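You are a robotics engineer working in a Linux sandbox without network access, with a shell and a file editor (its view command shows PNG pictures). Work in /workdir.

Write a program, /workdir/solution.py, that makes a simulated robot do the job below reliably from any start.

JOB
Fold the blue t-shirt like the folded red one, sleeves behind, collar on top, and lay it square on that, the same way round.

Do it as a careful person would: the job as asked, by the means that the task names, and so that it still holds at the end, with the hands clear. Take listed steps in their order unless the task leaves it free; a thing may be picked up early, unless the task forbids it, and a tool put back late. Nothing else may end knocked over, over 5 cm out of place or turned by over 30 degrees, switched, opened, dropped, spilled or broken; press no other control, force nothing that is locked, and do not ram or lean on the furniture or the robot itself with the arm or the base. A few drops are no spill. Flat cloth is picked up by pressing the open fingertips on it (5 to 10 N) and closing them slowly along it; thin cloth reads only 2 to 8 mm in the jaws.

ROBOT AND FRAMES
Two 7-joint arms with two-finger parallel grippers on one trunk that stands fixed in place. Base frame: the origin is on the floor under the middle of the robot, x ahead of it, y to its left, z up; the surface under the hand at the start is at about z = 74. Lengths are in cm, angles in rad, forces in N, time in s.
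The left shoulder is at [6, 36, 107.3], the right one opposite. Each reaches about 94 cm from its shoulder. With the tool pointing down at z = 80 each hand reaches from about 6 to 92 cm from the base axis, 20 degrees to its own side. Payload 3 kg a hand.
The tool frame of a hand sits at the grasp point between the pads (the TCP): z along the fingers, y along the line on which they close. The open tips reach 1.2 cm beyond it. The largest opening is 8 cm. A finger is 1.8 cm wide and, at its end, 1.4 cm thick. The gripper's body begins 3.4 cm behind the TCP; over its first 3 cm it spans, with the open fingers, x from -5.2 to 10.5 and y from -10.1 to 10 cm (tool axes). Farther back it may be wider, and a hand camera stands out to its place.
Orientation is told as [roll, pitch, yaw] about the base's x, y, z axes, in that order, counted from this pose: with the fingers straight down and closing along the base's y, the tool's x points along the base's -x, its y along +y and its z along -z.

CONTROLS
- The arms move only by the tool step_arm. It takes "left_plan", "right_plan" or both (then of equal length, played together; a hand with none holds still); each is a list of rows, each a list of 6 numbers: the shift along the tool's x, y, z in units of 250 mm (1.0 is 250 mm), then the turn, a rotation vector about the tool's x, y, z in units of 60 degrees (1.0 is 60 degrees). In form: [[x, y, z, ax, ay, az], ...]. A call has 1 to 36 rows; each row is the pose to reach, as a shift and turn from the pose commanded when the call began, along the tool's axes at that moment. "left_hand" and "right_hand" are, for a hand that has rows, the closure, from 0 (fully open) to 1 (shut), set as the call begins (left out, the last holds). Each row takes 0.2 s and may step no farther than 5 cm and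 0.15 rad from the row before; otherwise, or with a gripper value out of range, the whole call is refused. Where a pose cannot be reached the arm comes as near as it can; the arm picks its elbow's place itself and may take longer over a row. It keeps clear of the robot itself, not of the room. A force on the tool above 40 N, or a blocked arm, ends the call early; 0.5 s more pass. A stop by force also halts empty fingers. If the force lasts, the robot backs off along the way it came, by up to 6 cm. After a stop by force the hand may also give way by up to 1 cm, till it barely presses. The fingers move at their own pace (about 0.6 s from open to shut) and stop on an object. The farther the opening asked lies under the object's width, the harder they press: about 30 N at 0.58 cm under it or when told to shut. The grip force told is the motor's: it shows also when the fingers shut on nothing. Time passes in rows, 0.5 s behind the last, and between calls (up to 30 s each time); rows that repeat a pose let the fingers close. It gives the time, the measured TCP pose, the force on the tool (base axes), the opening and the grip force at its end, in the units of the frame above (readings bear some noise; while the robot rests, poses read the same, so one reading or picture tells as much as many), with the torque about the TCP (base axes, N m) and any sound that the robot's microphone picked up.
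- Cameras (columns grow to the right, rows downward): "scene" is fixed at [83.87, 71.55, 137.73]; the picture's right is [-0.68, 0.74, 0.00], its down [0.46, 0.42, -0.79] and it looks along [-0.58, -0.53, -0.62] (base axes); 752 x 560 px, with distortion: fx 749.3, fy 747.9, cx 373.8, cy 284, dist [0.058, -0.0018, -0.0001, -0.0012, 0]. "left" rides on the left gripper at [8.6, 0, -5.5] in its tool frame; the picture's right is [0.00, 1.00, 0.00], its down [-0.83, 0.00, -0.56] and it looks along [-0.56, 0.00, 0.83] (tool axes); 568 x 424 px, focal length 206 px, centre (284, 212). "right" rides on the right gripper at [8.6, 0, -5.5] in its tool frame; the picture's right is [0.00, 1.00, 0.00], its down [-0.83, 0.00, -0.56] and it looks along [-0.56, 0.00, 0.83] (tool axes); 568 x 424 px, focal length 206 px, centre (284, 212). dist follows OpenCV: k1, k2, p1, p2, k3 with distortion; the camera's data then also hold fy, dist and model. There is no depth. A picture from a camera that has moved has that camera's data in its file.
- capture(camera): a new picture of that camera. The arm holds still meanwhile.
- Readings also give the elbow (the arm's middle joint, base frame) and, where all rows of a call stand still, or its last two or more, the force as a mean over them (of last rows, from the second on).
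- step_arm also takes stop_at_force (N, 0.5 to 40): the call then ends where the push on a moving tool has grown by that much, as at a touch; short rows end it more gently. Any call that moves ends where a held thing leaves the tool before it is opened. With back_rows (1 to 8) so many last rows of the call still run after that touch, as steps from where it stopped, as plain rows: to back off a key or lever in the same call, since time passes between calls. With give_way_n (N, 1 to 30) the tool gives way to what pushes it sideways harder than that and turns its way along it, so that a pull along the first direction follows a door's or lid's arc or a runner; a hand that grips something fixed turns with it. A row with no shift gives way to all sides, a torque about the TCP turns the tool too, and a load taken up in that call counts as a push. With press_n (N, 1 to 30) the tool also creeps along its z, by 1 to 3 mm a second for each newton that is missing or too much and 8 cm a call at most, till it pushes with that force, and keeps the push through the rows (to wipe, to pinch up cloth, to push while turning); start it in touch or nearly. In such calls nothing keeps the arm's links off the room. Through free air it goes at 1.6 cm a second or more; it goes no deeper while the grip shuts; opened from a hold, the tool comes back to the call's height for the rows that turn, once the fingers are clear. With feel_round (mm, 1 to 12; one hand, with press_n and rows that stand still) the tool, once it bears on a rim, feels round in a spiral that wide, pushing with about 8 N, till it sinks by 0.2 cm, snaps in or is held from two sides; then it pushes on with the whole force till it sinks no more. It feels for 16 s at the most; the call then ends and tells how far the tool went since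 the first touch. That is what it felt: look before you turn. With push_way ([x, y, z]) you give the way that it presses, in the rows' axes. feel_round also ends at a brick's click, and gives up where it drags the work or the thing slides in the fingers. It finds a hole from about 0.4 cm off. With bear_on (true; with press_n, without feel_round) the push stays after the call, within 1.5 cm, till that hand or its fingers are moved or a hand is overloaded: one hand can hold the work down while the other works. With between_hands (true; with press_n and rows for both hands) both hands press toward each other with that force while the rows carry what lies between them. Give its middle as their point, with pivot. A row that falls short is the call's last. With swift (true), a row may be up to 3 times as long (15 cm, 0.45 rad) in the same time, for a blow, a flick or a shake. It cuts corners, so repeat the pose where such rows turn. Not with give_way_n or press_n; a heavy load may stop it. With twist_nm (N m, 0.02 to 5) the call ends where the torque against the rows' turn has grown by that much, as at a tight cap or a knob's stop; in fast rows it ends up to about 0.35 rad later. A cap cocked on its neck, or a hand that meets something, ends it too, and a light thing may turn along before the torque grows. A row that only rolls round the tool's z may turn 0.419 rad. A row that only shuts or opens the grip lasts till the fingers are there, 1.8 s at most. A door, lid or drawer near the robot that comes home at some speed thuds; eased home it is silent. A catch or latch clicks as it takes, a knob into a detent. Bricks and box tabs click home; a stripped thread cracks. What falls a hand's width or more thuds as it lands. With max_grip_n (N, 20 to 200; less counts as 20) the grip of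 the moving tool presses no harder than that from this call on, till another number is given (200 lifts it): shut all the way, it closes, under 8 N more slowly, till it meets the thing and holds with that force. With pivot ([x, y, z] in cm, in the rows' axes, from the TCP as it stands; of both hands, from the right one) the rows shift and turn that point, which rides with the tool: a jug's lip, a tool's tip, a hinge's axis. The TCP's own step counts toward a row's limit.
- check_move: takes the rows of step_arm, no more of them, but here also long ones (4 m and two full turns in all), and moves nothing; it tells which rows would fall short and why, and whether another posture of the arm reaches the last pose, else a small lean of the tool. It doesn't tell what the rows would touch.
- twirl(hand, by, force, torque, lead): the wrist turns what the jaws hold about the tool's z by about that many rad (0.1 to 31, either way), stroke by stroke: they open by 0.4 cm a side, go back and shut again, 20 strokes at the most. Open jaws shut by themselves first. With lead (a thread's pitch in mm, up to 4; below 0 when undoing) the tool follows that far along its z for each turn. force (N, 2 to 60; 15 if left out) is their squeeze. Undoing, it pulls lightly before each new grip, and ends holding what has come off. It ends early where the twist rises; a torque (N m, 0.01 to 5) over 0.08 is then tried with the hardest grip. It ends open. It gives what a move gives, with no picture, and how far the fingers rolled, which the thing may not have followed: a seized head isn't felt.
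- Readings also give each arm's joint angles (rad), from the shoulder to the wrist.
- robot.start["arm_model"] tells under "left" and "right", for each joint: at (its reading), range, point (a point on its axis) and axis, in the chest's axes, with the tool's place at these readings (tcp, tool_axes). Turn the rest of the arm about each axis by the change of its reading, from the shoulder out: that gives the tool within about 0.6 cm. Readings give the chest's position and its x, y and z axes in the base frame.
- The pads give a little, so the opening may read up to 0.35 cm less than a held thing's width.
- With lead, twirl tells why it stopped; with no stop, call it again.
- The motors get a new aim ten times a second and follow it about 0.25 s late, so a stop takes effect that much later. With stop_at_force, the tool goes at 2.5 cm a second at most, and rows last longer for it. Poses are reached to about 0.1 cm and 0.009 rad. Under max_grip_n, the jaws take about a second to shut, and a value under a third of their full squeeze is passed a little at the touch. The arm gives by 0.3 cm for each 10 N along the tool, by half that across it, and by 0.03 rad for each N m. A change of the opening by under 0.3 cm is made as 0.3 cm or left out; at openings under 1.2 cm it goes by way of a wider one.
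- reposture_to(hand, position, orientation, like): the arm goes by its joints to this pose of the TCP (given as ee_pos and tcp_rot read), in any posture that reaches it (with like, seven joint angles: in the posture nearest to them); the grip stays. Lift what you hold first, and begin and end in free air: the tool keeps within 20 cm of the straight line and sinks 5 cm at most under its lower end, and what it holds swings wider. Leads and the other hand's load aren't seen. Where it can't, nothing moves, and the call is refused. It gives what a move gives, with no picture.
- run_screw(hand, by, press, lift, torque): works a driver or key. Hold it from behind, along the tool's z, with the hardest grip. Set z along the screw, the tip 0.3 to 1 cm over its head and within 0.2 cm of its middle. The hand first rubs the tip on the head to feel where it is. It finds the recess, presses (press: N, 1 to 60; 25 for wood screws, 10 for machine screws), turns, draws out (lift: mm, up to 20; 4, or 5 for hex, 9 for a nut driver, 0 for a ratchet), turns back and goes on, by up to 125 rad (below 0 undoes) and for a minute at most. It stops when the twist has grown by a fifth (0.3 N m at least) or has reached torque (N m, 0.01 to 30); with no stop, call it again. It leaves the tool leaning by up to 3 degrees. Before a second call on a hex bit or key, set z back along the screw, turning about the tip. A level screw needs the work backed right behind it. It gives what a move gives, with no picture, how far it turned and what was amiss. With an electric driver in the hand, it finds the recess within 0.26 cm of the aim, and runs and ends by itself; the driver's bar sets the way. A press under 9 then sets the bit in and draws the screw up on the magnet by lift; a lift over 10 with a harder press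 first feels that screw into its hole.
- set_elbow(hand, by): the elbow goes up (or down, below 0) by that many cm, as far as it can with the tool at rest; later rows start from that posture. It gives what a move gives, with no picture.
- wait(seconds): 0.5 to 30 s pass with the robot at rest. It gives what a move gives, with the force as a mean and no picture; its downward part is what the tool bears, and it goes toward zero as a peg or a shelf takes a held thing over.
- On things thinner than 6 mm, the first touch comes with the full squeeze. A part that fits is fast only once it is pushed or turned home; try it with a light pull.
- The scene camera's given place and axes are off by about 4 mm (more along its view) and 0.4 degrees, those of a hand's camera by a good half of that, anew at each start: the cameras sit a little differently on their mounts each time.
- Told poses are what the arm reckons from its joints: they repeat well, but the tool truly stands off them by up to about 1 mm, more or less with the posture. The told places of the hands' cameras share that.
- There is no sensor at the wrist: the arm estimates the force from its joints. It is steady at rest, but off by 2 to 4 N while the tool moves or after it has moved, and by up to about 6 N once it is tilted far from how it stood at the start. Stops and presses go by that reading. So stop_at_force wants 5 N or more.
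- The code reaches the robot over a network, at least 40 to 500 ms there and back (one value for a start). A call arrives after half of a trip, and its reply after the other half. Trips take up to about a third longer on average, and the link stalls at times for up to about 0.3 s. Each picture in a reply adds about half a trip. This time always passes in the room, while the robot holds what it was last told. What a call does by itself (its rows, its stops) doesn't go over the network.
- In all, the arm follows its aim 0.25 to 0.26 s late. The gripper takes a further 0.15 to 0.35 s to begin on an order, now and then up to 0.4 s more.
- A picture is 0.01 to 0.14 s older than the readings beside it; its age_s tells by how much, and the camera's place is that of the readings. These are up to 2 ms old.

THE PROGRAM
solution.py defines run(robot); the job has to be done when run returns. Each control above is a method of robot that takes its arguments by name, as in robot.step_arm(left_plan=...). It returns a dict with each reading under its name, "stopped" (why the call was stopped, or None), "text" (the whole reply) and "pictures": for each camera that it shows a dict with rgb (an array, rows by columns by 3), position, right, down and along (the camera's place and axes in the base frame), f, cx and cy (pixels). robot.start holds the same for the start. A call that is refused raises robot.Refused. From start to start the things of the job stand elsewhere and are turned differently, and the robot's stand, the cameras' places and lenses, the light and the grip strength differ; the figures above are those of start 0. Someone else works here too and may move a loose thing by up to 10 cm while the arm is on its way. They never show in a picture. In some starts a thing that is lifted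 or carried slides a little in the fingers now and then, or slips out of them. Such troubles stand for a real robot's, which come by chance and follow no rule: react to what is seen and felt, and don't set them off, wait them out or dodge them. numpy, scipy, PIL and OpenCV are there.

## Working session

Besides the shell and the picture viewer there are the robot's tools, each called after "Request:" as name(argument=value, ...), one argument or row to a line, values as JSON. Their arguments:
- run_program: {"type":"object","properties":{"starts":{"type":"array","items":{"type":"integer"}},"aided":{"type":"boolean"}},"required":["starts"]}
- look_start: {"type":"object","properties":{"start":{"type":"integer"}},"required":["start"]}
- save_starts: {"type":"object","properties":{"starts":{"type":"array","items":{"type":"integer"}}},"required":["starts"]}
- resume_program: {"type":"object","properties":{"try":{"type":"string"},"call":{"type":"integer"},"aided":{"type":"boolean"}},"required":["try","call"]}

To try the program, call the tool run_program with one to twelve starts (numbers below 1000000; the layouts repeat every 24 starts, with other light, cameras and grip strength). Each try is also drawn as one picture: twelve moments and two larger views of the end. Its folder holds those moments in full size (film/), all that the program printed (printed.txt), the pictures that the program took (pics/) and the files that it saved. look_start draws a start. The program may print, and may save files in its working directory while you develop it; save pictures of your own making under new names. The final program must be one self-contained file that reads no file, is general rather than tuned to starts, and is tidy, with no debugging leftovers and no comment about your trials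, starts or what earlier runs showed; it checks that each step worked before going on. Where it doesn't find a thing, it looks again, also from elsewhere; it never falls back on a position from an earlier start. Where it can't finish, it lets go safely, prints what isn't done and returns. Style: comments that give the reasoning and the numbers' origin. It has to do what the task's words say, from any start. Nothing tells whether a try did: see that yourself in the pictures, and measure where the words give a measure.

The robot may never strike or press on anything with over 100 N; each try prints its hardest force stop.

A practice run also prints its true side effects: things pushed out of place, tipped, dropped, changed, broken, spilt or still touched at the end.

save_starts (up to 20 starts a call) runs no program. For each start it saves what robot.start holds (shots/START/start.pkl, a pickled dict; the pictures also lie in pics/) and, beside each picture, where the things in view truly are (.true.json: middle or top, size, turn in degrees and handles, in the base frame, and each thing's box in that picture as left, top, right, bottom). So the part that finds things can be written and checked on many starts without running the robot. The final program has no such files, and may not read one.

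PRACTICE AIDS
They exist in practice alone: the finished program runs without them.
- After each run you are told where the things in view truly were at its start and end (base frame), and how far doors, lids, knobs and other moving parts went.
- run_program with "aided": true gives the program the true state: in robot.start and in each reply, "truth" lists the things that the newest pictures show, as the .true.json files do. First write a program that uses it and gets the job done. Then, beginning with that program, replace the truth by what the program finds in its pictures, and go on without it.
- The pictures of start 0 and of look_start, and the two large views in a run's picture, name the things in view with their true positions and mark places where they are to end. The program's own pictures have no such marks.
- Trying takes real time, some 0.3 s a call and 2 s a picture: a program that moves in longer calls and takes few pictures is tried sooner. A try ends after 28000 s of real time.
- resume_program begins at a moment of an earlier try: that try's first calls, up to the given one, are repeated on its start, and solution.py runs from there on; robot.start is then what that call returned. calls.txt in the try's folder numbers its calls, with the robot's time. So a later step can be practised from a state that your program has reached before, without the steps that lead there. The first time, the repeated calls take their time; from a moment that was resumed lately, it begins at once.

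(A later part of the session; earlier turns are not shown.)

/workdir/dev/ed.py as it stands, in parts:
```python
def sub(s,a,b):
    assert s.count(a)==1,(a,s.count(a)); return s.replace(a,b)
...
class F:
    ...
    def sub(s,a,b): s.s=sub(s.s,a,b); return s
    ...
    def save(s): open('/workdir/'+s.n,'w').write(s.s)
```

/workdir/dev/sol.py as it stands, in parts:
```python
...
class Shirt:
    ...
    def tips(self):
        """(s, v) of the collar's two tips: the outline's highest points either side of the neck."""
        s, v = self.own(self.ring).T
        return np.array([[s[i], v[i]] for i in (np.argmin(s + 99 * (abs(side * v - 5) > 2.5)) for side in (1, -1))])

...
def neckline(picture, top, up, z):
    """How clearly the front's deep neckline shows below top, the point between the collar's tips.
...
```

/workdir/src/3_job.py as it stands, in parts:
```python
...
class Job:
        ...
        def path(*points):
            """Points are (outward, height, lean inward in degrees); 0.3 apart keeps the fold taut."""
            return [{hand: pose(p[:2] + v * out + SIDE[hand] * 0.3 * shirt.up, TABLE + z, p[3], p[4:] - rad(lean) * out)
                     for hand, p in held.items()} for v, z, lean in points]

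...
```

```bash
cd /workdir && sed -n 1,330p src/3_job.py
```

```text
# ----------------------------------------------------------------------------------- the job

FLAT, HEAP = TABLE + 0.5, TABLE + 1.5  # heights at which the cloth's outline is seen
TOUCH = TABLE + 1.9                    # TCP height with the tips (1.2 beyond it) on two layers
SPAN = 4.3                             # hands side by side stand this far from the strip's middle
INSET = 1.2                            # side folds lie this far inside the pile's edge: they loosen in the air


def side_by_side(middle, up, half_span, z, forward=0.0):
    """Both hands close together across the strip, closing along it.

    Their bodies are 10 thick, so they lean apart by 22 degrees, the cameras on the outside.
    """
    left = across(up)
    return {hand: pose(middle + SIDE[hand] * half_span * left, z, heading(up) - SIDE[hand] * np.pi / 2,
                       rad(forward) * up - SIDE[hand] * rad(22) * left) for hand in HANDS}


class Job:
    def __init__(self, robot):
        self.robot, self.arms = robot, Arms(robot)
        self.edge = self.wall = self.pile = self.hem = None
        self.near = self.picture = None  # where the shirt is looked for first; the newest picture
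        self.lays = self.misses = 0      # lays since the last shaking out; pinches that caught nothing

    # ---- looking

    def look(self, hand, centre, distance, yaw=0.0):
        if not self.arms.holds(OTHER[hand]):
            self.arms.park(OTHER[hand])
        self.arms.fly(hand, camera_pose(hand, centre, distance, yaw))
        self.picture = self.robot.capture(camera=hand)["pictures"][hand]
        return self.picture

    def search(self, name, colour_mask, z, views):
        """Tries the views, then others all over the table, till one shows the whole thing."""
        views = list(views) + [("left", (58, 20), 54), ("right", (58, -25), 54), ("left", (66, 38), 50)]
        for _ in range(7):
            if not views:
                break
            hand, centre, distance = views.pop(0)
            picture = self.look(hand, centre, distance)
            mask = colour_mask(picture, z)
            if area(mask) > 60:
                if wholly_seen(mask, picture, z):
                    return mask
                middle = GRID[mask].mean(0)
                views.insert(0, ("left" if middle[1] > -8 else "right", middle, min(distance + 8, 54)))
        raise Setback(f"the {name} shirt was not found")

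    def find_pile(self, near):
        """A later look counts only if it shows the same size, so that nothing covers the pile."""
        pile = Pile(self.search("red", red_mask, Pile.top - 0.6, [("right", near, 34)]))
        if self.pile is None or min(pile.length - self.pile.length, pile.width - self.pile.width) > -1.5:
            self.pile = pile
        self.arms.ground = lambda xy: np.where(self.pile.distance(xy) < 1, Pile.top, TABLE)

    def find_shirt(self, near, distance=46, z=FLAT):
        return self.search("blue", blue_mask, z, [("left" if near[1] > -8 else "right", near, distance)])

    def survey(self):
        """Finds table, pile and shirt, and picks the place for folding."""
        picture = self.look("left", (54, 20), 54)
        self.edge, self.wall = table_bounds(picture)
        red, blue = red_mask(picture, Pile.top), blue_mask(picture, HEAP)
        self.find_pile(GRID[red].mean(0) if area(red) > 30 else (58, -25))
        # Both hands work well along y = 17 with the hem at x = 44.5. The shirt moves left to keep
        # its sleeve (24) or at least its body off the pile, and nearer by as much, for reach.
        rim = self.pile.corners()[:, 1].max()
        y = min(max(17, min(rim + 26, 27), rim + 16.5), self.wall - 37.5)
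        self.hem = np.array([max(self.edge + 3, 44.5 - max(y - 17, 0)), y])
        self.near = GRID[blue].mean(0) if area(blue) > 30 else self.hem + (19, 0)

    # ---- pinching and letting go

    def pinch_pose(self, hand, xy, closing, width, yaw=None, swings=(0, 15, -15, 30, -30), z=TOUCH):
        """The most upright pose that reaches xy with fingers and body clear, or None.

        The hand leans across its closing line first, which keeps both tips on the cloth.
        """
        out = outward(hand, xy)
        for swing in swings:
            line = turned(closing, rad(swing))
            first = wrap(heading(line) - np.pi / 2, heading(out) if yaw is None else yaw, np.pi)
            tips = xy + np.outer([-1, 1], line) * (width / 2 + 0.7)
            if tips[:, 0].min() < self.edge + 1.5 or (z < Pile.top and self.pile.distance(tips).min() < 1.0):
                continue
            for turn in (first, first - np.pi, first + np.pi):
                for tip in (0, 8, 16):
                    for lean in range(0, 44, 2):
                        p = pose(xy, z, turn, rad(lean) * np.sign(way(turn) @ out) * way(turn)
                                 + rad(tip) * np.sign(line @ out) * line)
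                        if reaches(hand, p):
                            break
                    if (reaches(hand, p) and free_yaw(hand, xy, turn) == turn and self.arms.headroom(p) > 0.8
                            and (p[:3] + BODY @ axes(p).T)[:, 1].max() < self.wall - 2):
                        return p
        return None

    def hover(self, poses):
        """Brings the hands over their places. The nearer of two passes under the other's forearm,
        so it stops short and low, and comes in on a straight line with the pinch's first move."""
        first, *others = sorted(poses, key=lambda hand: -poses[hand][0])
        if not self.arms.holds(OTHER[first]):
            self.arms.park(OTHER[first])
        self.arms.fly(first, shifted(poses[first], z=11))
        for hand in others:
            self.arms.fly(hand, shifted(poses[hand], (0, np.clip(SIDE[hand] * 30 - poses[hand][1], -13, 13)), 8))

    def pinch(self, poses, width, slides=None, press=6):
        """Presses the open tips on the cloth with 6 N and closes them along it.

        With a slide of half the opening one finger stands still and the other gathers the cloth.
        """
        arms, slides = self.arms, slides or {hand: np.zeros(2) for hand in poses}
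        arms.go({hand: shifted(p, z=5) for hand, p in poses.items()}, poses, opening=width, speed=15)
        arms.go(arms.now(poses), rest=7, press_n=press)
        arms.go(*[{hand: shifted(arms.at[hand], share * slides[hand]) for hand in poses} for share in (0.3, 0.8, 1)],
                opening=0, rest=2)
        self.check_hold(poses)

    def check_hold(self, hands):
        for hand in hands:
            if not self.arms.holds(hand):
                raise Setback(f"the {hand} hand has no cloth in it")

    def let_go(self, backs, width=4.0):
        """Opens and draws back along the cloth before rising, so that the pinched pleat falls flat."""
        self.arms.go(*[{hand: shifted(self.arms.at[hand], share * back, z) for hand, back in backs.items()}
                       for share, z in ((0, 0), (0, 0), (0.5, 0), (1, 0), (1.3, 3), (1.3, 7), (1.3, 11))],
                     opening=width)

    def set_down(self):
        """After a setback: takes what still hangs from the hands to the free part of the table."""
        arms = self.arms
        hands = [hand for hand in HANDS if arms.holds(hand) and arms.at[hand][2] > TABLE + 12]
        self.clear_hands(hand for hand in HANDS if hand not in hands)
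        if hands:
            x, y, z = np.mean([arms.at[hand][:3] for hand in hands], axis=0)
            shift, rise = self.hem + (18, 0) - (x, y), max(TABLE + 42 - z, 0)
            try:
                arms.go(arms.now(hands, z=rise), arms.now(hands, shift, rise), arms.now(hands, shift + (6, 0), TABLE + 10 - z))
            except Setback as setback:
                print("The shirt could not be set down gently:", setback)
            self.clear_hands(hands)

    def clear_hands(self, hands=HANDS):
        arms = self.arms
        for hand in hands:
            for _ in range(2):  # a blocked arm gets free by way of its elbow
                try:
                    arms.go(arms.now([hand]), opening=5, rest=3)
                    arms.go(arms.now([hand], -4 * outward(hand, arms.at[hand]), max(2.0, 92 - arms.at[hand][2])))
                    arms.park(hand)
                    break
                except Setback as setback:
                    print(f"The {hand} hand was held up on its way out: {setback}")
                    with suppress(Setback):
                        arms.repose(hand, shifted(arms.at[hand], (0, -SIDE[hand] * 2), 3))

    # ---- spreading

    def hang(self, x, height, yaws):
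        """Lifts the cloth between both hands and draws it taut; returns their span."""
        arms, y = self.arms, self.hem[1]
        span = max(norm(arms.at["left"][:2] - arms.at["right"][:2]) - 3, 24)

        def station(x):
            return {hand: pose((x, y + SIDE[hand] * span / 2), TABLE + height, yaws[hand]) for hand in HANDS}

        # Straight moves leave the upper arm swung to where the hand came from, and then the
        # elbow backs into the wall. At x = 57 the upper arm stands upright and is set straight.
        arms.go(arms.now(HANDS, z=12), station(57))
        arms.repose("left", arms.at["left"])
        arms.go(station(x))
        arms.go({hand: shifted(arms.at[hand], (0, SIDE[hand] * (52 - span) / 2)) for hand in HANDS}, stop_at_force=5)
        self.check_hold(HANDS)
        return arms.at["left"][1] - arms.at["right"][1] - 1.5

    def sweep(self, span, yaws, path, speed):
        """Carries the taut edge along a path of (x, height, forward lean in degrees)."""
        self.arms.go(*[{hand: pose((x, self.hem[1] + SIDE[hand] * span / 2), TABLE + z, yaws[hand], (rad(lean), 0))
                        for hand in HANDS} for x, z, lean in path], speed=speed)
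        self.check_hold(HANDS)

    def lay_away(self, yaws):
        """The hanging end lands near the robot and the held edge is drawn away over it."""
        x = max(self.edge, self.hem[0] - 4.5)
        span = self.hang(x + 4, 38, yaws)
        self.sweep(span, yaws, [(x + 3, 33, 0), (x + 9, 28, 0), (x + 20, 18, 0), (x + 32, 7, 0), (x + 36, 3, 0)], 22)
        self.let_go({hand: np.array([1.0, 0.0]) for hand in HANDS})

    def lay_toward(self, yaws):
        """Held by the hem: a swing throws the collar out, and the rest is drawn flat from there."""
        x = self.hem[0]
        span, far = self.hang(max(x + 6.5, 46), 48, yaws), min(x + LENGTH, 86)
        self.sweep(span, yaws, [(far, 45, 0), (far - 10.5, 30, 0), (x + 17.5, 18, 0), (x + 7.5, 7, 10),
                                (x + 3.5, 3, 15)], 70)
        self.sweep(span, yaws, [(x + 1.5, 2.6, 15)], 22)
        self.let_go({hand: np.array([-1.0, 0.0]) for hand in HANDS})

    def take_two(self, corners, inwards):
        """Pinches two corners; returns the yaws with which they hang untwisted, or None."""
        turn = wrap(np.pi / 2 - heading(corners["left"] - corners["right"]))
        poses = {hand: self.pinch_pose(hand, corners[hand] + 1.3 * inwards[hand], inwards[hand], 4.0,
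                                       -SIDE[hand] * rad(60) - turn) for hand in HANDS}
        if abs(turn) > rad(110) or any(p is None for p in poses.values()):
            return None
        self.hover(poses)
        self.pinch(poses, 4.0, {hand: 1.5 * inwards[hand] for hand in HANDS})
        return {hand: free_yaw(hand, self.hem + (25, SIDE[hand] * 15), poses[hand][3] + turn) for hand in HANDS}

    def lay_by_hem(self, left, right, up):
        """Takes the hem's two corners, each with the hand of that name. False if they are out of reach."""
        along = unit(left - right)
        yaws = self.take_two({"left": left, "right": right}, {hand: unit(up - SIDE[hand] * along) for hand in HANDS})
        if yaws:
            self.lay_toward(yaws)
        return bool(yaws)

    def lay_by_corners(self, mask):
        """Held by a sleeve and the opposite hem corner, the shirt comes to lie as a triangle.

        Its apex is the other sleeve and lies nearer to the hem corner. The apex and the farther end
        are thus both sleeves, from which the hem hangs free.
        """
        points = GRID[mask]
        left, apex, right = (points[np.argmax(points @ toward)] for toward in ((0.3, 1), (-1, 0), (0.3, -1)))
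        corners = dict(zip(HANDS, (apex, right) if 2 * apex[1] - left[1] - right[1] > 14 else (left, apex)))
        if norm(corners["left"] - corners["right"]) < 24:
            return False
        yaws = self.take_two(corners, {hand: unit(points[norm(points - c, axis=1) < 5].mean(0) - c)
                                       for hand, c in corners.items()})
        if yaws:
            self.lay_away(yaws)
        return bool(yaws)

    def lay_by_ends(self, places):
        """The left hand shakes the shirt out and trails it; the right one takes the far end."""
        arms, shoulder = self.arms, SHOULDER["left"][:2]
        swings = (0, 20, -20, 40, -40, 60, -60, 90)
        choices = [(self.pinch_pose("left", xy, out, 4.4, swings=swings, z=TOUCH + 0.8), out) for xy, out in places]
        choices = [choice for choice in choices if choice[0] is not None]
        if not choices:
            raise Setback("no part of the shirt can be pinched")
        p, out = choices[self.misses % len(choices)]
        self.misses += 1
        self.hover({"left": p})
        self.pinch({"left": p}, 4.4)
        self.lays = self.misses = 0
        # Trail along the line from the shoulder that passes nearest to the pile with 11 to spare.
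        line = next((a for a in rad(np.arange(-32, 20))
                     if self.pile.distance(shoulder + np.outer(np.arange(40, 85, 2), way(a))).min() > 11), rad(20))
        far = next((r for r in range(74, 62, -1) if norm(shoulder + r * way(line) - SHOULDER["right"][:2]) < 82), 62)
        yaw = free_yaw("left", shoulder + way(line), p[3] + wrap(line - rad(60) - heading(out)))

        def trail(*path):
            return [{"left": pose(shoulder + (far + r) * way(line), TABLE + z, yaw)} for r, z in path]

        arms.go(arms.now(["left"], z=16), *trail((-4, 54)))
        arms.go(*trail((-4, 44), (-4, 56), (-4, 44), (-4, 56)), speed=62, rest=3)
        arms.go(*trail((0, 48), (10, 47), (6, 40), (-10, 24), (-26, 13), (-37, 11)), speed=20)
        self.check_hold(["left"])
        for _ in range(4):
            picture = self.look("right", shoulder + (far - 4) * way(line), 40,
                                heading(outward("right", shoulder + far * way(line))))
            points = GRID[blue_mask(picture, FLAT)]
            if len(points) < 60 * CELLS ** 2:
                raise Setback("the trailed shirt was not seen")
            tip = points[np.argmax(points @ way(line - rad(25)))]
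            tip = tip + 2 * unit(points[norm(points - tip, axis=1) < 5].mean(0) - tip)
            p = self.pinch_pose("right", tip, way(line), 4.4, swings=swings, z=TOUCH + 0.5)
            if p is not None:
                break
            arms.go(arms.now(["left"], z=9))  # this draws the far end nearer
        else:
            raise Setback("the shirt's end is out of reach")
        self.hover({"right": p})
        self.pinch({"right": p}, 4.4)
        self.lay_away({"left": rad(-50), "right": rad(30)})

    def fetch(self, mask):
        """Takes a shirt that lies on the pile straight up, so as not to drag the pile, and to the table."""
        arms, points = self.arms, GRID[mask]
        inner = GRID[opened(mask, 3.0) & (self.pile.distance(GRID) == 0)]
        if not len(inner):
            return False
        xy = inner[np.argmin(norm(inner - points.mean(0), axis=1))]
        p = self.pinch_pose("right", xy, self.pile.up, 5.0, swings=(0, 45, -45, 90), z=Pile.top + 3.5)
        if p is None:
            return False
        self.hover({"right": p})
        self.pinch({"right": p}, 5.0)
        arms.go(arms.now(["right"], z=32), speed=14)
        arms.go(*[{"right": pose(self.hem + (x, -4), TABLE + z, p[3])} for x, z in ((22, 40), (14, 7))])
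        self.let_go({"right": np.zeros(2)})
        self.find_pile(self.pile.middle)
        return True

    def face_up(self, shirt):
        top = shirt.at(*shirt.tips().mean(0))
        picture = self.look("left" if top[1] > -8 else "right", top - 4 * shirt.up, 28)
        return neckline(picture, top, shirt.up, FLAT + 0.3) > FRONT

    def in_place(self, shirt):
        off = shirt.at(LENGTH, 0) - self.hem
        return abs(off[0]) < 4 and abs(off[1]) < 5 and abs(shirt.angle) < rad(10)

    def spread(self):
        """Returns the shirt once it lies flat and face up at the place for folding.

        Whichever corner the left hand takes first, one of that side stays in it from lay to lay.
        With the wearer's right side in the left hand the shirt thus ends face up.
        """
        for _ in range(16):
            mask = self.find_shirt(self.near)
            self.near, self.lays = self.hem + (19, 0), self.lays + 1
            if (self.pile.distance(GRID[mask]) == 0).mean() > 0.3 and self.fetch(mask):
                continue
            shirt, hem, places = Shirt.find(mask), find_hem(self.picture, mask, FLAT), []
            hopeful = self.lays <= 5 and area(mask) > 500
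            if shirt.is_flat():
                side = 1 if self.face_up(shirt) else -1
                if side == 1 and self.in_place(shirt):
                    return shirt
                if hopeful and self.lay_by_hem(shirt.hem_corner(side), shirt.hem_corner(-side), shirt.up):
                    continue
                out, corner = side * shirt.left, unit(side * shirt.left - shirt.up)
                places = [(shirt.extreme(shirt.at(13, 0) + 20 * out, out, 6) - 2 * out, out),
```

```bash
cd /workdir && sed -n 331,900p src/3_job.py
```

```text
                          (shirt.hem_corner(side) - 2 * corner, corner)]
            elif hopeful:
                right, left = sorted(hem[:2], key=lambda corner: corner @ (0.5, 1)) if hem else (None, None)
                if hem and (self.lay_by_hem(left, right, hem[2]) or self.lay_by_hem(right, left, hem[2])):
                    continue
                if self.lay_by_corners(mask):
                    continue
            if not places:
                mask = self.find_shirt(GRID[mask].mean(0), 36, HEAP)
            self.lay_by_ends(places + [(root + across(out), turned(out, rad(8))) for root, out in lobes(mask)])
        raise Setback("the shirt did not come to lie flat")

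    # ---- folding

    def fold_under(self, shirt, side, line):
        """Pinches along the line, lifts till side and sleeve hang, and lays the body out over them."""
        arms, out, width = self.arms, side * shirt.left, 3.8
        # Both hands lean forward: that lifts the left forearm and draws the right wrist from under it.
        poses = {"left": pose(shirt.at(7, side * line), TOUCH, shirt.angle, rad(17) * shirt.up),
                 "right": pose(shirt.at(38.5, side * line), TOUCH, shirt.angle, rad(19) * shirt.up)}
        self.hover(poses)
        self.pinch(poses, width, {hand: -out * (width / 2 - 0.2) for hand in HANDS})
        held = arms.now(HANDS)

        def path(*points):
            """Points are (outward, height, lean inward in degrees); 0.3 apart keeps the fold taut."""
            return [{hand: pose(p[:2] + v * out + SIDE[hand] * 0.3 * shirt.up, TABLE + z, p[3], p[4:] - rad(lean) * out)
                     for hand, p in held.items()} for v, z, lean in points]

        arms.go(*path((-2.5, 6, 0), (-7, 11.5, 0), (-13, 16.5, 0)), speed=14, rest=2)
        self.check_hold(HANDS)
        arms.go(*path((-12, 14, 0), (-8, 9, 3), (-3.5, 4.8, 8), (0.5, 3.2, 14)), speed=14, rest=1)
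        arms.go(*path(*[(0.5, 3.2, 14)] * 3, (2.5, 3.2, 14), (4.5, 4, 14), (5.5, 10, 5)), opening=width, speed=14)
        return Shirt(self.find_shirt(shirt.at(22, 0), 42), shirt.origin, shirt.angle)

    def fold(self, shirt):
        """Folds both sides behind and returns the strip."""
        line = self.pile.width / 2 - INSET
        shirt = self.fold_under(shirt, -1, line)
        first = shirt.edge(-1, 6, 40)
        if abs(first - line).max() > 2.5 or shirt.shows("side", 1) < 0.5:
            raise Setback("the first side did not fold under cleanly")
        shirt = self.fold_under(shirt, 1, line + np.clip(line - first.mean(), -0.6, 0.6))
        shirt.centre_strip()
        if (max(abs(shirt.edge(side, 6, 39) - line).max() for side in (1, -1)) > 2.0
                or abs(shirt.own(shirt.ring)[:, 0].max() - LENGTH) > 3.0):
            raise Setback("the strip is not straight and even")
        return shirt

    # ---- stacking

    def over_pile(self, along, height, stretch):
        """The hands' poses by the pile's middle and top; stretch 1 is the lean that reaches farthest."""
        pile = self.pile
        poses = side_by_side(pile.middle + along * pile.up, pile.up, SPAN + 0.3, pile.top + height, 35 * stretch)
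        # The left hand needs a further lean for its reach; the right one mirrors it, or the cloth hangs askew.
        forward, aside = stretch * rad(14) * turned(outward("left", poses["left"]), -pile.angle)
        for hand in HANDS:
            poses[hand][4:] += forward * pile.up + SIDE[hand] * aside * pile.left
        return poses

    def lay_on_pile(self):
        """Brings the hanging ends down at the pile's far end and draws the fold back to the near one.

        The cloth doesn't slide on the pile, so the ends have to land a little too far out.
        """
        arms, over, half = self.arms, self.over_pile, self.pile.length / 2
        if reaches("left", over(half, 22, 1)["left"]):
            arms.go(over(half, 26, 0.7), speed=16, rest=4)
            self.check_hold(HANDS)
            arms.go(*[over(half - back, z, 0.7) for back, z in ((0, 22), (2, 19), (6, 16), (11, 12), (16, 7.5))], speed=12)
        else:
            # A flick throws the ends 10 beyond the hands. It lasts about half the cloth's period
            # (0.7 s) and stays short of full stretch, where the arm is too slow to keep time.
            far = next((u for u in np.arange(-2, -9, -0.25) if reaches("left", over(u, 20, 1)["left"], 1.3)), None)
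            if far is None:
                raise Setback("the pile is out of the left hand's reach")
            arms.go(over(far - 20, 26, 0.1), speed=16, rest=5)
            self.check_hold(HANDS)
            arms.go(*[over(far - back, z, stretch) for back, z, stretch in
                      ((8, 25, 0.55), (0, 29, 1), (0, 20, 1), (2, 9, 0.8), (3, 7, 0.7))], speed=74)
        # The fold comes to lie 1.5 behind the TCP.
        arms.go(over(2.6 - half, 4.2, 0.5), over(1.5 - half, 3, 0.5), speed=8)
        self.check_hold(HANDS)
        arms.go(*[{hand: shifted(arms.at[hand], SIDE[hand] * apart * self.pile.left - back * self.pile.up, z) for hand in HANDS}
                  for back, apart, z in ((0, 0, 0), (0, 0, 0), (1.5, 0, 0), (3, 0, 0.5), (4, 1, 3), (4, 3, 7), (4, 9, 11))],
                opening=5)

    def stack(self, strip):
        """Pinches the strip one pile's length below the collar, with both hands from their own sides."""
        self.find_pile(self.pile.middle)
        arms, middle, z = self.arms, strip.at(self.pile.length, 0), TOUCH + 0.3
        for hand in sorted(HANDS, key=lambda hand: norm(arms.at[hand][:2] - middle)):
            arms.fly(hand, side_by_side(middle, strip.up, SPAN + 9, z + 12)[hand])
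        arms.go(side_by_side(middle, strip.up, SPAN, z + 7), opening=5)
        self.pinch(side_by_side(middle, strip.up, SPAN, z), 5, press=9)
        arms.go(side_by_side(middle, strip.up, SPAN + 0.3, Pile.top + 26), speed=14)
        self.check_hold(HANDS)
        self.lay_on_pile()
        self.near = self.pile.middle

    def inspect(self):
        """What is amiss with the shirt on the pile, by the job's measures."""
        pile, z = self.pile, Pile.top + 0.6
        picture = self.look("right", pile.middle, 34)
        blue = blue_mask(picture, z)
        if area(blue) < 60:
            return ["it is not on the pile"]
        u, v = turned(GRID[blue] - pile.middle, -pile.angle).T
        over = np.array([[u.max(), -u.min()], [v.max(), -v.min()]]) - [[pile.length / 2], [pile.width / 2]]
        checks = {"it does not line up with the pile": abs(over).max() < 2.3 and area(red_mask(picture, z)) < 70,
                  "its size differs from the pile's": abs(over.sum(1)).max() < 2.5,
                  "it is not square": area(blue) > 0.8 * np.ptp(u) * np.ptp(v),
                  "its collar does not show in the middle":
                      neckline(picture, pile.middle + u.max() * pile.up, pile.up, z + 0.6) > FRONT}
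        return [fault for fault, passed in checks.items() if not passed]


def run(robot):
    job = Job(robot)
    for _ in range(12):
        try:
            if job.near is None:
                job.survey()
            job.stack(job.fold(job.spread()))
            faults = job.inspect()
            if not faults:
                break
            print("The shirt has to be done again:", "; ".join(faults))
        except Setback as setback:
            faults = [str(setback)]
            print("Setback:", setback)
            job.set_down()
    job.clear_hands()
    print("Not done: " + "; ".join(faults) if faults else "Done: the blue shirt lies folded on the red one.")
```

```bash
cd /workdir && cat dev/ed.py && cat mk.sh && cat dev/hook.py && cat dev/brief.py
```

```text
def sub(s,a,b):
    assert s.count(a)==1,(a,s.count(a)); return s.replace(a,b)
def between(s,a,b,new):
    i=s.index(a); j=s.index(b,i); return s[:i]+new+s[j:]
class F:
    def __init__(s,n): s.n={1:'src/1_arms.py',2:'src/2_eyes.py',3:'src/3_job.py',4:'dev/hook.py'}[n]; s.s=open('/workdir/'+s.n).read()
    def sub(s,a,b): s.s=sub(s.s,a,b); return s
    def between(s,a,b,new): s.s=between(s.s,a,b,new); return s
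    def save(s): open('/workdir/'+s.n,'w').write(s.s)
#!/bin/bash
# mk.sh final | mk.sh [extra.py]
cd /workdir
if [ "$1" = final ]; then cat src/1_arms.py src/2_eyes.py src/3_job.py > solution.py
else cat src/1_arms.py src/2_eyes.py src/3_job.py dev/hook.py $1 > solution.py; fi
python3 -c "import ast;ast.parse(open('solution.py').read())"; cat src/1_arms.py src/2_eyes.py src/3_job.py > dev/sol.py

# ---- dev hook
import sys, pickle, traceback
sys.path.insert(0, '/workdir/dev')
from devtools import log, blue, startno
_n = [0]
def _state(A):
    l = A.last
    return ' '.join('%s%s y%d l%s w%.2f' % (h[0].upper(), np.round(l[h+'_ee_pos'], 1).tolist(), np.degrees(A.at[h][3]), np.round(np.degrees(A.at[h][4:])).astype(int).tolist(), l[h+'_width']) for h in HANDS)
LIMIT = 520
def _look(self, hand, centre, distance, yaw=0.0):
    if self.arms.last['clock'] > LIMIT: raise RuntimeError('time limit')
    if not self.arms.holds(OTHER[hand]): self.arms.park(OTHER[hand])
    self.arms.fly(hand, camera_pose(hand, centre, distance, yaw))
    r = self.robot.capture(camera=hand); p = r['pictures'][hand]; _n[0] += 1
    pickle.dump(dict(p, truth=r.get('truth'), centre=list(centre)), open('p%d.pkl' % _n[0], 'wb'))
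    t = blue(r)
    log('p%d' % _n[0], hand, 't', self.arms.last['clock'], *([] if not t else ['top', t['top_z'], 'own', np.array(t['own_corners']), 'neck', np.array(t['neck'])]))
    self.picture = p
    return p
Job.look = _look
def _wrap(name, after=None):
    f = getattr(Job, name)
    def g(self, *a, **k):
        if not after: log(name)
        r = f(self, *a, **k)
        if after: log('  ', name, *after(self, r))
        return r
    setattr(Job, name, g)
for _m in [m for m in vars(Job) if m.startswith('lay_by') or m in ('fold', 'stack', 'set_down', 'fetch', 'lay_on_pile')]: _wrap(_m)
_wrap('pinch', lambda s, r: [_state(s.arms)])
_wrap('hang', lambda s, r: [r])
_wrap('survey', lambda s, r: [s.edge, s.wall, s.pile.middle, np.degrees(s.pile.angle), s.pile.length, s.pile.width, 'hem', s.hem])
def describe(s):
    log('   fit', s.origin, np.degrees(s.angle), 'area', area(s.mask), 'stray', s.stray, 'hem/col/sides/sh', np.array([s.shows('hem'), s.shows('collar')] + [s.shows(p, k) for p in ('side', 'shoulder') for k in (1, -1)]))
_find = Shirt.find.__func__
def _f(cls, mask):
    s = _find(cls, mask); describe(s); return s
Shirt.find = classmethod(_f)
_init = Setback.__init__
def _si(self, why):
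    _init(self, why); log('SETBACK', why[:200], [f.name for f in traceback.extract_stack()[-7:-1] if f.name not in ('g', '_g', '_check', '_repose')])
Setback.__init__ = _si
_rp = Arms.repose
def _repose(self, hand, p):
    r = _rp(self, hand, p)
    if not r: log('   REFUSED', hand, p[:3], np.degrees(p[3:]), str(self.refusal)[:200], _state(self))
    return r
Arms.repose = _repose
_ch = Job.check_hold
def _check(self, hands):
    if not all(self.arms.holds(h) for h in hands): log('   LOST', _state(self.arms))
    _ch(self, hands)
Job.check_hold = _check
_go = Arms.go
def _g(self, *a, **k):
    try: return _go(self, *a, **k)
    except Setback: log('   at', _state(self), 'elbow', self.last['left_elbow'], 'F', self.last['left_ft_force'], self.last['right_ft_force']); raise
Arms.go = _g
_fh = find_hem
def find_hem(*a):
    r = _fh(*a)
    if r: log('   hem', *r)
    return r
def edges(s):
    log('   L', s.edge(1, 4, 41)[::4], 'R', s.edge(-1, 4, 41)[::4], 'origin', s.origin, np.degrees(s.angle), 'end', s.own(s.ring)[:, 0].max())
_nl = neckline
def neckline(*a):
    r = _nl(*a); log('   neckline %.3f' % r); return r
_fu = Job.fold_under
def _fold_under(self, shirt, side, line):
    r = _fu(self, shirt, side, line); log('   folded', side, line); edges(r); return r
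Job.fold_under = _fold_under
_cs = Shirt.centre_strip
def _centre(self):
    _cs(self); edges(self); log('   tips', self.tips())
Shirt.centre_strip = _centre
_in = Job.inspect
def _inspect(self):
    r = _in(self); p = pickle.load(open('p%d.pkl' % _n[0], 'rb')); pickle.dump(p, open('end.pkl', 'wb')); pile = self.pile
    m = blue_mask(p, Pile.top + .6)
    if m.any():
        P = turned(GRID[m] - pile.middle, -pile.angle); w = lambda a: np.ptp(P[abs(P[:, 0] - a) < 1, 1]) if (abs(P[:, 0] - a) < 1).any() else 0
        log('RESULT', r, 'u', P[:, 0].min(), P[:, 0].max(), 'v', P[:, 1].min(), P[:, 1].max(), 'w', np.array([w(-8), w(0), w(6)]), 'fill', area(m) / np.ptp(P, axis=0).prod(), 'red', area(red_mask(p, 78.2)))
    t = blue(p); red = [x for x in p.get('truth') or [] if 'red' in x['name']]
    if t and red:
        f = lambda q: turned(np.atleast_2d(q)[:, :2] - red[0]['centre'][:2], -rad(red[0]['yaw'] + 90))
        log('  truth corners', f(t['corners']), 'own', f(t['own_corners']), 'neck', f(t['neck']), 'top', t['top_z'])
    return r
Job.inspect = _inspect
def guarded(f):
    def run(robot):
        try: f(robot)
        except Exception: log('CRASH', traceback.format_exc()[-700:])
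    return run
run = guarded(run)
def side_view(job, name, u=-22, v=-14):
    eye = np.array([*(job.pile.middle + u * job.pile.up + v * job.pile.left), 92]); d = np.array([*job.pile.middle, 78]) - eye
    yaw = heading(d); lean = np.arctan2(norm(d[:2]), -d[2]) - rad(20)
    p = pose((0, 0), 0, yaw, lean * way(yaw)); p[:3] = eye - axes(p) @ CAMERA
    job.arms.fly('right', p); cv2.imwrite(name + '.png', job.robot.capture(camera='right')['pictures']['right']['rgb'][..., ::-1])
def result(job):
    pic = job.look('right', job.pile.middle, 32); m = blue_mask(pic, 79.5); P = turned(GRID[m] - job.pile.middle, -job.pile.angle)
    log('  RESULT u', P[:, 0].min(), P[:, 0].max(), 'v', P[:, 1].min(), P[:, 1].max(), 'area', area(m))
    t = blue(job.robot.capture(camera='right'))
    if t:
        f = lambda q: np.c_[turned(np.atleast_2d(q)[:, :2] - job.pile.middle, -job.pile.angle), np.atleast_2d(q)[:, 2]]
        log('  truth corners', f(t['corners']), 'own', f(t['own_corners']), 'neck', f(t['neck']), 'top', t['top_z'])
def resume_strip(robot):
    job = Job(robot); job.survey()
    mask = job.find_shirt(job.hem + (20, 0), 42); P = GRID[mask]
    u = np.linalg.eigh(np.cov(P.T))[1][:, 1]; u *= np.sign(u[0]); c = P.mean(0)
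    shirt = Shirt(mask, c + u * ((P - c) @ u).max(), heading(u)); shirt.place(c + u * ((P - c) @ u).max(), heading(u)); shirt.centre_strip()
    return job, shirt
def scene(job, name):
    cv2.imwrite(name + '.png', job.robot.capture(camera='scene')['pictures']['scene']['rgb'][..., ::-1])
import sys,glob,re
for d in sorted(glob.glob('/workdir/runs/%s_*'%sys.argv[1]),key=lambda d:int(re.search(r'start(\d+)',d).group(1))):
    try: L=open(d+'/log.txt').read().splitlines()
    except Exception: print(d[14:],'no log'); continue
    out=[]; res=[]; last=''
    for l in L:
        m=re.match(r'(p\d+) \w+ t ([\d.]+)',l)
        if m: last=m.group(1); t=m.group(2)
        elif l.startswith('lay_by'): out.append(last+':'+l[7:].strip())
        elif l in('fold','stack','fetch'): out.append(last+':'+l.upper())
        elif 'neckline' in l: out.append('n'+l.split()[1][1:])
        elif l.startswith('SETBACK'): out.append('!['+l[8:].split(" ['")[0][:110]+' @'+l.split("'")[-4]+'/'+l.split("'")[-2]+']')
        elif l.startswith('RESULT') or 'truth corners' in l: res.append(l)
        elif l.startswith('CRASH'): out.append('CRASH '+L[-2][:100]+L[-1][:60])
    print(d[14:],'t',t,' '.join(out)); [print('     ',r) for r in res]
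```

```bash
cd /workdir && cat > /tmp/e.py <<'E'
import sys; sys.path.insert(0,'/workdir/dev')
from ed import F
F(2).sub("abs(self.tips()[:, 0]).max() < 1.8","abs(self.tips()[:, 0]).max() < 2.3").sub("FRONT = 0.055  # neckline() gives about 0.10 on the shirt's front and 0.035 at most on its back","FRONT = 0.045  # neckline() gives 0.055 to 0.11 on the shirt's front and 0.035 at most on its back").save()
E
python3 /tmp/e.py && ./mk.sh && cat dev/layouts.json | head -c 1500
```

```text
[{"edge": 30, "wall": 84, "pile": [63.0, -2.3, 77.1], "yaw": 27.0, "blue": [57.7, 33.6, 76.8]}, {"edge": 30, "wall": 64, "pile": [63.4, -27.6, 77.1], "yaw": -13.0, "blue": [60.5, 14.6, 76.8]}, {"edge": 30, "wall": 64, "pile": [65.1, -17.5, 77.1], "yaw": -29.0, "blue": [61.5, 13.4, 76.8]}, {"edge": 40, "wall": 54, "pile": [58.6, -35.4, 77.1], "yaw": -19.0, "blue": [63.0, 0.7, 76.8]}, {"edge": 40, "wall": 54, "pile": [60.8, -30.1, 77.1], "yaw": 22.0, "blue": [68.9, -3.3, 76.8]}, {"edge": 40, "wall": 59, "pile": [73.7, -31.2, 77.1], "yaw": 2.0, "blue": [69.5, 9.6, 76.8]}, {"edge": 30, "wall": 54, "pile": [59.9, -25.6, 77.1], "yaw": -1.0, "blue": [60.2, 5.6, 76.8]}, {"edge": 40, "wall": 54, "pile": [65.9, -38.1, 77.1], "yaw": 2.0, "blue": [66.7, -0.3, 76.8]}, {"edge": 45, "wall": 69, "pile": [63.1, -24.1, 77.1], "yaw": 15.0, "blue": [68.9, 18.3, 76.8]}, {"edge": 40, "wall": 54, "pile": [68.3, -34.3, 77.1], "yaw": 26.0, "blue": [65.0, 3.7, 76.8]}, {"edge": 35, "wall": 59, "pile": [53.5, -25.6, 77.1], "yaw": 27.0, "blue": [66.2, 1.9, 76.8]}, {"edge": 40, "wall": 54, "pile": [64.7, -31.8, 77.1], "yaw": -26.0, "blue": [64.8, 3.3, 76.8]}, {"edge": 40, "wall": 54, "pile": [74.7, -28.1, 77.1], "yaw": -23.0, "blue": [66.1, -3.4, 76.8]}, {"edge": 35, "wall": 54, "pile": [57.7, -33.5, 77.1], "yaw": 31.0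, "blue": [68.0, 6.3, 76.8]}, {"edge": 40, "wall": 54, "pile": [74.1, -27.8, 77.1], "yaw": 8.0, "blue": [63.8, 2.0, 76.8]}, {"edge": 35, "wall": 59, "pile": [55.9, -23.1, 77.1], "yaw": 26.0,
```

Request:
run_program(
  starts=[0,1,2,3,5,7,9,12,14,18,21,23],
  aided=true,
)

```text
start 0: the program ran to its end; ended at 536 s after 213 calls; force stops 1, the hardest at 40 N; side effects: none; picture: runs/048_start0/film.png
truly, at the start (base frame, cm): blue t-shirt middle [57.7, 33.6, 76.8], its own corners (two of the hem, then the upper outer ends) [[53.0, 31.4, 74.2], [56.1, 36.7, 74.2], [52.7, 39.4, 75.0], [57.9, 26.7, 74.1]], the middle of its top edge [63.9, 34.5, 75.5], 20% lying open; folded red t-shirt middle [63.0, -2.3, 77.1], turned -63.0 degrees; folded cream t-shirt middle [63.7, -1.9, 75.0], turned -65.0 degrees
truly, at the end (base frame, cm): blue t-shirt middle [52.1, 28.3, 74.7], its own corners (two of the hem, then the upper outer ends) [[36.4, 13.3, 75.4], [36.3, 40.3, 75.3], [56.6, 43.9, 74.9], [61.3, 11.1, 74.2]], the middle of its top edge [72.0, 30.7, 74.2], 77% lying open; folded cream t-shirt middle [64.7, -3.5, 75.0], turned -77.0 degrees; folded red t-shirt middle [64.0, -5.4, 77.1], turned -79.0 degrees
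Setback: a move was refused: row 1 steps farther than a row can; nothing moved
The right hand was held up on its way out: a move was refused: row 1 steps farther than a row can; nothing moved
The right hand was held up on its way out: a move was refused: row 1 steps farther than a row can; nothing moved
Setback: stopped in row 2 (left hand): the held thing left the tool; the commanded pose is now the measured one
The shirt could not be set down gently: an arm fell short
Setback: stopped in row 14 (right hand): the force on the tool passed its limit at 40 N (the readings are from after the stop); the commanded pose is now the measured one
Setback: an arm fell short
Setback: an arm fell short
The left hand was held up on its way out: an arm fell short
The left hand was held up on its way out: an arm fell short
The right hand was held up on its way out: an arm fell short

start 1: the program ran to its end; ended at 543 s after 240 calls; force stops 0; side effects: none; picture: runs/048_start1/film.png
truly, at the start (base frame, cm): blue t-shirt middle [60.5, 14.6, 76.8], its own corners (two of the hem, then the upper outer ends) [[57.2, 10.6, 74.2], [57.8, 16.8, 74.2], [53.6, 17.8, 75.0], [63.6, 8.4, 74.1]], the middle of its top edge [65.8, 17.9, 75.5], 20% lying open; folded red t-shirt middle [63.4, -27.6, 77.1], turned -103.0 degrees; folded cream t-shirt middle [64.3, -27.7, 75.0], turned -105.0 degrees
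truly, at the end (base frame, cm): blue t-shirt middle [66.7, 17.0, 75.0], its own corners (two of the hem, then the upper outer ends) [[44.3, 19.5, 74.2], [46.9, 14.0, 74.2], [75.1, 16.7, 75.7], [77.5, 19.9, 75.1]], the middle of its top edge [86.2, 17.3, 74.2], 47% lying open

start 2: the program ran to its end; ended at 519 s after 206 calls; force stops 0; side effects: none; picture: runs/048_start2/film.png
truly, at the start (base frame, cm): blue t-shirt middle [61.5, 13.4, 76.8], its own corners (two of the hem, then the upper outer ends) [[56.7, 11.5, 74.2], [60.1, 16.6, 74.2], [56.8, 19.5, 75.0], [61.3, 6.5, 74.1]], the middle of its top edge [67.7, 13.9, 75.5], 20% lying open; folded red t-shirt middle [65.1, -17.5, 77.1], turned -119.0 degrees; folded cream t-shirt middle [66.0, -17.2, 75.0], turned -122.0 degrees
truly, at the end (base frame, cm): blue t-shirt middle [64.6, -18.0, 79.7], its own corners (two of the hem, then the upper outer ends) [[75.8, -15.7, 78.7], [70.1, -24.5, 78.7], [71.5, -18.1, 79.2], [67.1, -21.8, 79.8]], the middle of its top edge [74.6, -22.7, 78.3], 27% lying open; folded red t-shirt middle [65.1, -17.5, 77.1], turned -119.0 degrees; folded cream t-shirt middle [66.0, -17.2, 75.0], turned -122.0 degrees; ink cartridge box middle [52.8, -67.0, 76.4], turned -6.0 degrees; small power bank middle [38.8, -68.0, 75.1], turned -85.0 degrees
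Done: the blue shirt lies folded on the red one.

start 3: the program ran to its end; ended at 560 s after 225 calls; force stops 0; side effects: none; picture: runs/048_start3/film.png
truly, at the start (base frame, cm): blue t-shirt middle [63.0, 0.7, 76.8], its own corners (two of the hem, then the upper outer ends) [[60.0, -3.5, 74.2], [60.0, 2.7, 74.2], [55.8, 3.4, 75.0], [66.5, -5.2, 74.1]], the middle of its top edge [67.9, 4.5, 75.5], 21% lying open; folded red t-shirt middle [58.6, -35.4, 77.1], turned -109.0 degrees; folded cream t-shirt middle [59.5, -35.1, 75.0], turned -112.0 degrees
truly, at the end (base frame, cm): blue t-shirt middle [64.0, 15.9, 74.5], its own corners (two of the hem, then the upper outer ends) [[46.2, 32.1, 77.0], [49.4, 2.7, 74.7], [74.2, 0.4, 74.1], [74.1, 28.5, 74.1]], the middle of its top edge [83.7, 14.6, 74.2], 85% lying open; folded red t-shirt middle [58.6, -35.4, 77.1], turned -109.0 degrees; folded cream t-shirt middle [59.5, -35.1, 75.0], turned -112.0 degrees
The shirt has to be done again: it does not line up with the pile

start 5: the program ran to its end; ended at 216 s after 96 calls; force stops 0; side effects: none; picture: runs/048_start5/film.png
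truly, at the start (base frame, cm): blue t-shirt middle [69.5, 9.6, 76.8], its own corners (two of the hem, then the upper outer ends) [[65.8, 6.0, 74.2], [67.0, 12.0, 74.2], [62.9, 13.4, 75.0], [72.0, 3.1, 74.1]], the middle of its top edge [75.0, 12.4, 75.5], 20% lying open; folded red t-shirt middle [73.7, -31.2, 77.1], turned -88.0 degrees; folded cream t-shirt middle [74.7, -30.7, 75.0], turned -90.0 degrees
truly, at the end (base frame, cm): blue t-shirt middle [73.0, -31.6, 79.6], its own corners (two of the hem, then the upper outer ends) [[80.8, -26.9, 79.0], [80.8, -36.6, 78.7], [81.1, -29.7, 78.3], [79.2, -34.8, 79.4]], the middle of its top edge [85.2, -30.0, 78.1], 29% lying open; folded red t-shirt middle [73.7, -31.2, 77.1], turned -88.0 degrees
Done: the blue shirt lies folded on the red one.

start 7: the program ran to its end; ended at 533 s after 214 calls; force stops 0; side effects: none; picture: runs/048_start7/film.png
truly, at the start (base frame, cm): blue t-shirt middle [66.7, -0.3, 76.8], its own corners (two of the hem, then the upper outer ends) [[62.9, -3.8, 74.2], [64.2, 2.2, 74.2], [60.2, 3.7, 75.0], [69.0, -6.8, 74.1]], the middle of its top edge [72.3, 2.4, 75.5], 20% lying open; folded red t-shirt middle [65.9, -38.1, 77.1], turned -88.0 degrees; folded cream t-shirt middle [66.9, -37.6, 75.0], turned -90.0 degrees
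truly, at the end (base frame, cm): blue t-shirt middle [64.8, -38.5, 79.7], its own corners (two of the hem, then the upper outer ends) [[70.2, -35.5, 78.3], [71.7, -41.4, 78.6], [70.7, -36.0, 79.2], [69.8, -41.0, 80.4]], the middle of its top edge [76.8, -38.7, 78.3], 28% lying open; folded red t-shirt middle [65.9, -38.1, 77.1], turned -88.0 degrees; folded cream t-shirt middle [66.9, -37.6, 75.0], turned -90.0 degrees
Done: the blue shirt lies folded on the red one.

start 9: the program ran to its end; ended at 225 s after 96 calls; force stops 0; side effects: none; picture: runs/048_start9/film.png
truly, at the start (base frame, cm): blue t-shirt middle [65.0, 3.7, 76.8], its own corners (two of the hem, then the upper outer ends) [[60.1, 2.1, 74.2], [63.8, 7.0, 74.2], [60.8, 10.1, 75.0], [64.3, -3.2, 74.1]], the middle of its top edge [71.2, 3.7, 75.5], 20% lying open; folded red t-shirt middle [68.3, -34.3, 77.1], turned -64.0 degrees; folded cream t-shirt middle [69.0, -33.8, 75.0], turned -66.0 degrees
truly, at the end (base frame, cm): blue t-shirt middle [67.5, -34.1, 79.7], its own corners (two of the hem, then the upper outer ends) [[72.1, -26.3, 78.8], [74.6, -31.9, 79.3], [71.8, -31.3, 78.8], [74.6, -32.9, 80.7]], the middle of its top edge [78.4, -29.5, 78.2], 29% lying open; folded red t-shirt middle [68.3, -34.3, 77.1], turned -64.0 degrees; folded cream t-shirt middle [69.0, -33.8, 75.0], turned -66.0 degrees
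Done: the blue shirt lies folded on the red one.

start 12: the program ran to its end; ended at 542 s after 207 calls; force stops 0; side effects: none; picture: runs/048_start12/film.png
truly, at the start (base frame, cm): blue t-shirt middle [66.1, -3.4, 76.8], its own corners (two of the hem, then the upper outer ends) [[61.9, -6.3, 74.2], [64.1, -0.5, 74.2], [60.3, 1.6, 75.0], [67.4, -10.1, 74.1]], the middle of its top edge [72.1, -1.5, 75.5], 20% lying open; folded red t-shirt middle [74.7, -28.1, 77.1], turned -113.0 degrees; folded cream t-shirt middle [75.6, -27.7, 75.0], turned -115.0 degrees
truly, at the end (base frame, cm): blue t-shirt middle [66.3, 18.2, 74.7], its own corners (two of the hem, then the upper outer ends) [[44.0, 30.7, 75.1], [45.2, 13.2, 74.1], [75.0, 13.3, 74.1], [78.1, 31.0, 74.1]], the middle of its top edge [86.1, 15.3, 74.9], 71% lying open; folded red t-shirt middle [74.7, -28.1, 77.1], turned -113.0 degrees; folded cream t-shirt middle [75.6, -27.7, 75.0], turned -115.0 degrees
The shirt has to be done again: it does not line up with the pile

start 14: the program ran to its end; ended at 217 s after 96 calls; force stops 0; side effects: none; picture: runs/048_start14/film.png
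truly, at the start (base frame, cm): blue t-shirt middle [63.8, 2.0, 76.8], its own corners (two of the hem, then the upper outer ends) [[59.2, -0.3, 74.2], [62.2, 5.1, 74.2], [58.7, 7.7, 75.0], [64.1, -4.9, 74.1]], the middle of its top edge [70.0, 3.0, 75.5], 20% lying open; folded red t-shirt middle [74.1, -27.8, 77.1], turned -82.0 degrees; folded cream t-shirt middle [75.3, -26.8, 75.0], turned -85.0 degrees
truly, at the end (base frame, cm): blue t-shirt middle [73.3, -28.6, 79.5], its own corners (two of the hem, then the upper outer ends) [[80.6, -22.3, 79.2], [80.9, -29.2, 79.2], [79.1, -24.3, 79.1], [79.9, -29.4, 80.2]], the middle of its top edge [85.4, -28.1, 78.3], 29% lying open; folded red t-shirt middle [74.1, -27.8, 77.1], turned -82.0 degrees
Done: the blue shirt lies folded on the red one.

start 18: the program ran to its end; ended at 539 s after 217 calls; force stops 0; side effects: none; picture: runs/048_start18/film.png
truly, at the start (base frame, cm): blue t-shirt middle [68.0, 3.1, 76.8], its own corners (two of the hem, then the upper outer ends) [[63.2, 1.2, 74.2], [66.6, 6.4, 74.2], [63.4, 9.3, 75.0], [67.8, -3.7, 74.1]], the middle of its top edge [74.2, 3.7, 75.5], 20% lying open; folded red t-shirt middle [71.6, -36.1, 77.1], turned -103.0 degrees; folded cream t-shirt middle [72.6, -36.1, 75.0], turned -106.0 degrees
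truly, at the end (base frame, cm): blue t-shirt middle [57.8, 13.1, 77.4], its own corners (two of the hem, then the upper outer ends) [[65.3, 16.7, 74.1], [63.0, 9.9, 74.3], [56.8, 14.1, 77.0], [60.9, 10.3, 78.3]], the middle of its top edge [64.4, 11.6, 75.1], 18% lying open
The shirt has to be done again: it does not line up with the pile; its size differs from the pile's; it is not square; its collar does not show in the middle

start 21: the program ran to its end; ended at 521 s after 205 calls; force stops 0; side effects: none; picture: runs/048_start21/film.png
truly, at the start (base frame, cm): blue t-shirt middle [64.7, 4.1, 76.8], its own corners (two of the hem, then the upper outer ends) [[60.4, 1.3, 74.2], [62.8, 7.0, 74.2], [59.1, 9.3, 75.0], [65.8, -2.7, 74.1]], the middle of its top edge [70.8, 5.7, 75.5], 20% lying open; folded red t-shirt middle [69.5, -20.1, 77.1], turned -110.0 degrees; folded cream t-shirt middle [70.4, -19.9, 75.0], turned -112.0 degrees
truly, at the end (base frame, cm): blue t-shirt middle [62.0, 18.1, 74.5], its own corners (two of the hem, then the upper outer ends) [[45.0, 3.2, 74.4], [42.6, 31.6, 74.5], [72.0, 32.7, 74.1], [71.7, 4.5, 74.1]], the middle of its top edge [81.6, 17.6, 74.2], 86% lying open; folded red t-shirt middle [69.5, -20.1, 77.1], turned -110.0 degrees; folded cream t-shirt middle [70.4, -19.9, 75.0], turned -112.0 degrees
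The shirt has to be done again: it does not line up with the pile; its size differs from the pile's; its collar does not show in the middle

start 23: the program ran to its end; ended at 430 s after 179 calls; force stops 0; side effects: none; picture: runs/048_start23/film.png
truly, at the start (base frame, cm): blue t-shirt middle [72.4, 11.4, 76.8], its own corners (two of the hem, then the upper outer ends) [[67.6, 9.7, 74.2], [71.1, 14.7, 74.2], [67.9, 17.7, 75.0], [72.0, 4.6, 74.1]], the middle of its top edge [78.6, 11.7, 75.5], 20% lying open; folded red t-shirt middle [78.7, -26.4, 77.1], turned -87.0 degrees; folded cream t-shirt middle [79.8, -25.8, 75.0], turned -89.0 degrees
truly, at the end (base frame, cm): blue t-shirt middle [77.5, -26.5, 79.7], its own corners (two of the hem, then the upper outer ends) [[84.5, -20.1, 78.9], [86.0, -30.7, 78.5], [82.4, -23.3, 78.6], [83.6, -28.9, 79.7]], the middle of its top edge [89.7, -26.3, 78.3], 29% lying open
Setback: an arm fell short
Setback: an arm fell short
Setback: an arm fell short
Setback: an arm fell short
Done: the blue shirt lies folded on the red one.
```

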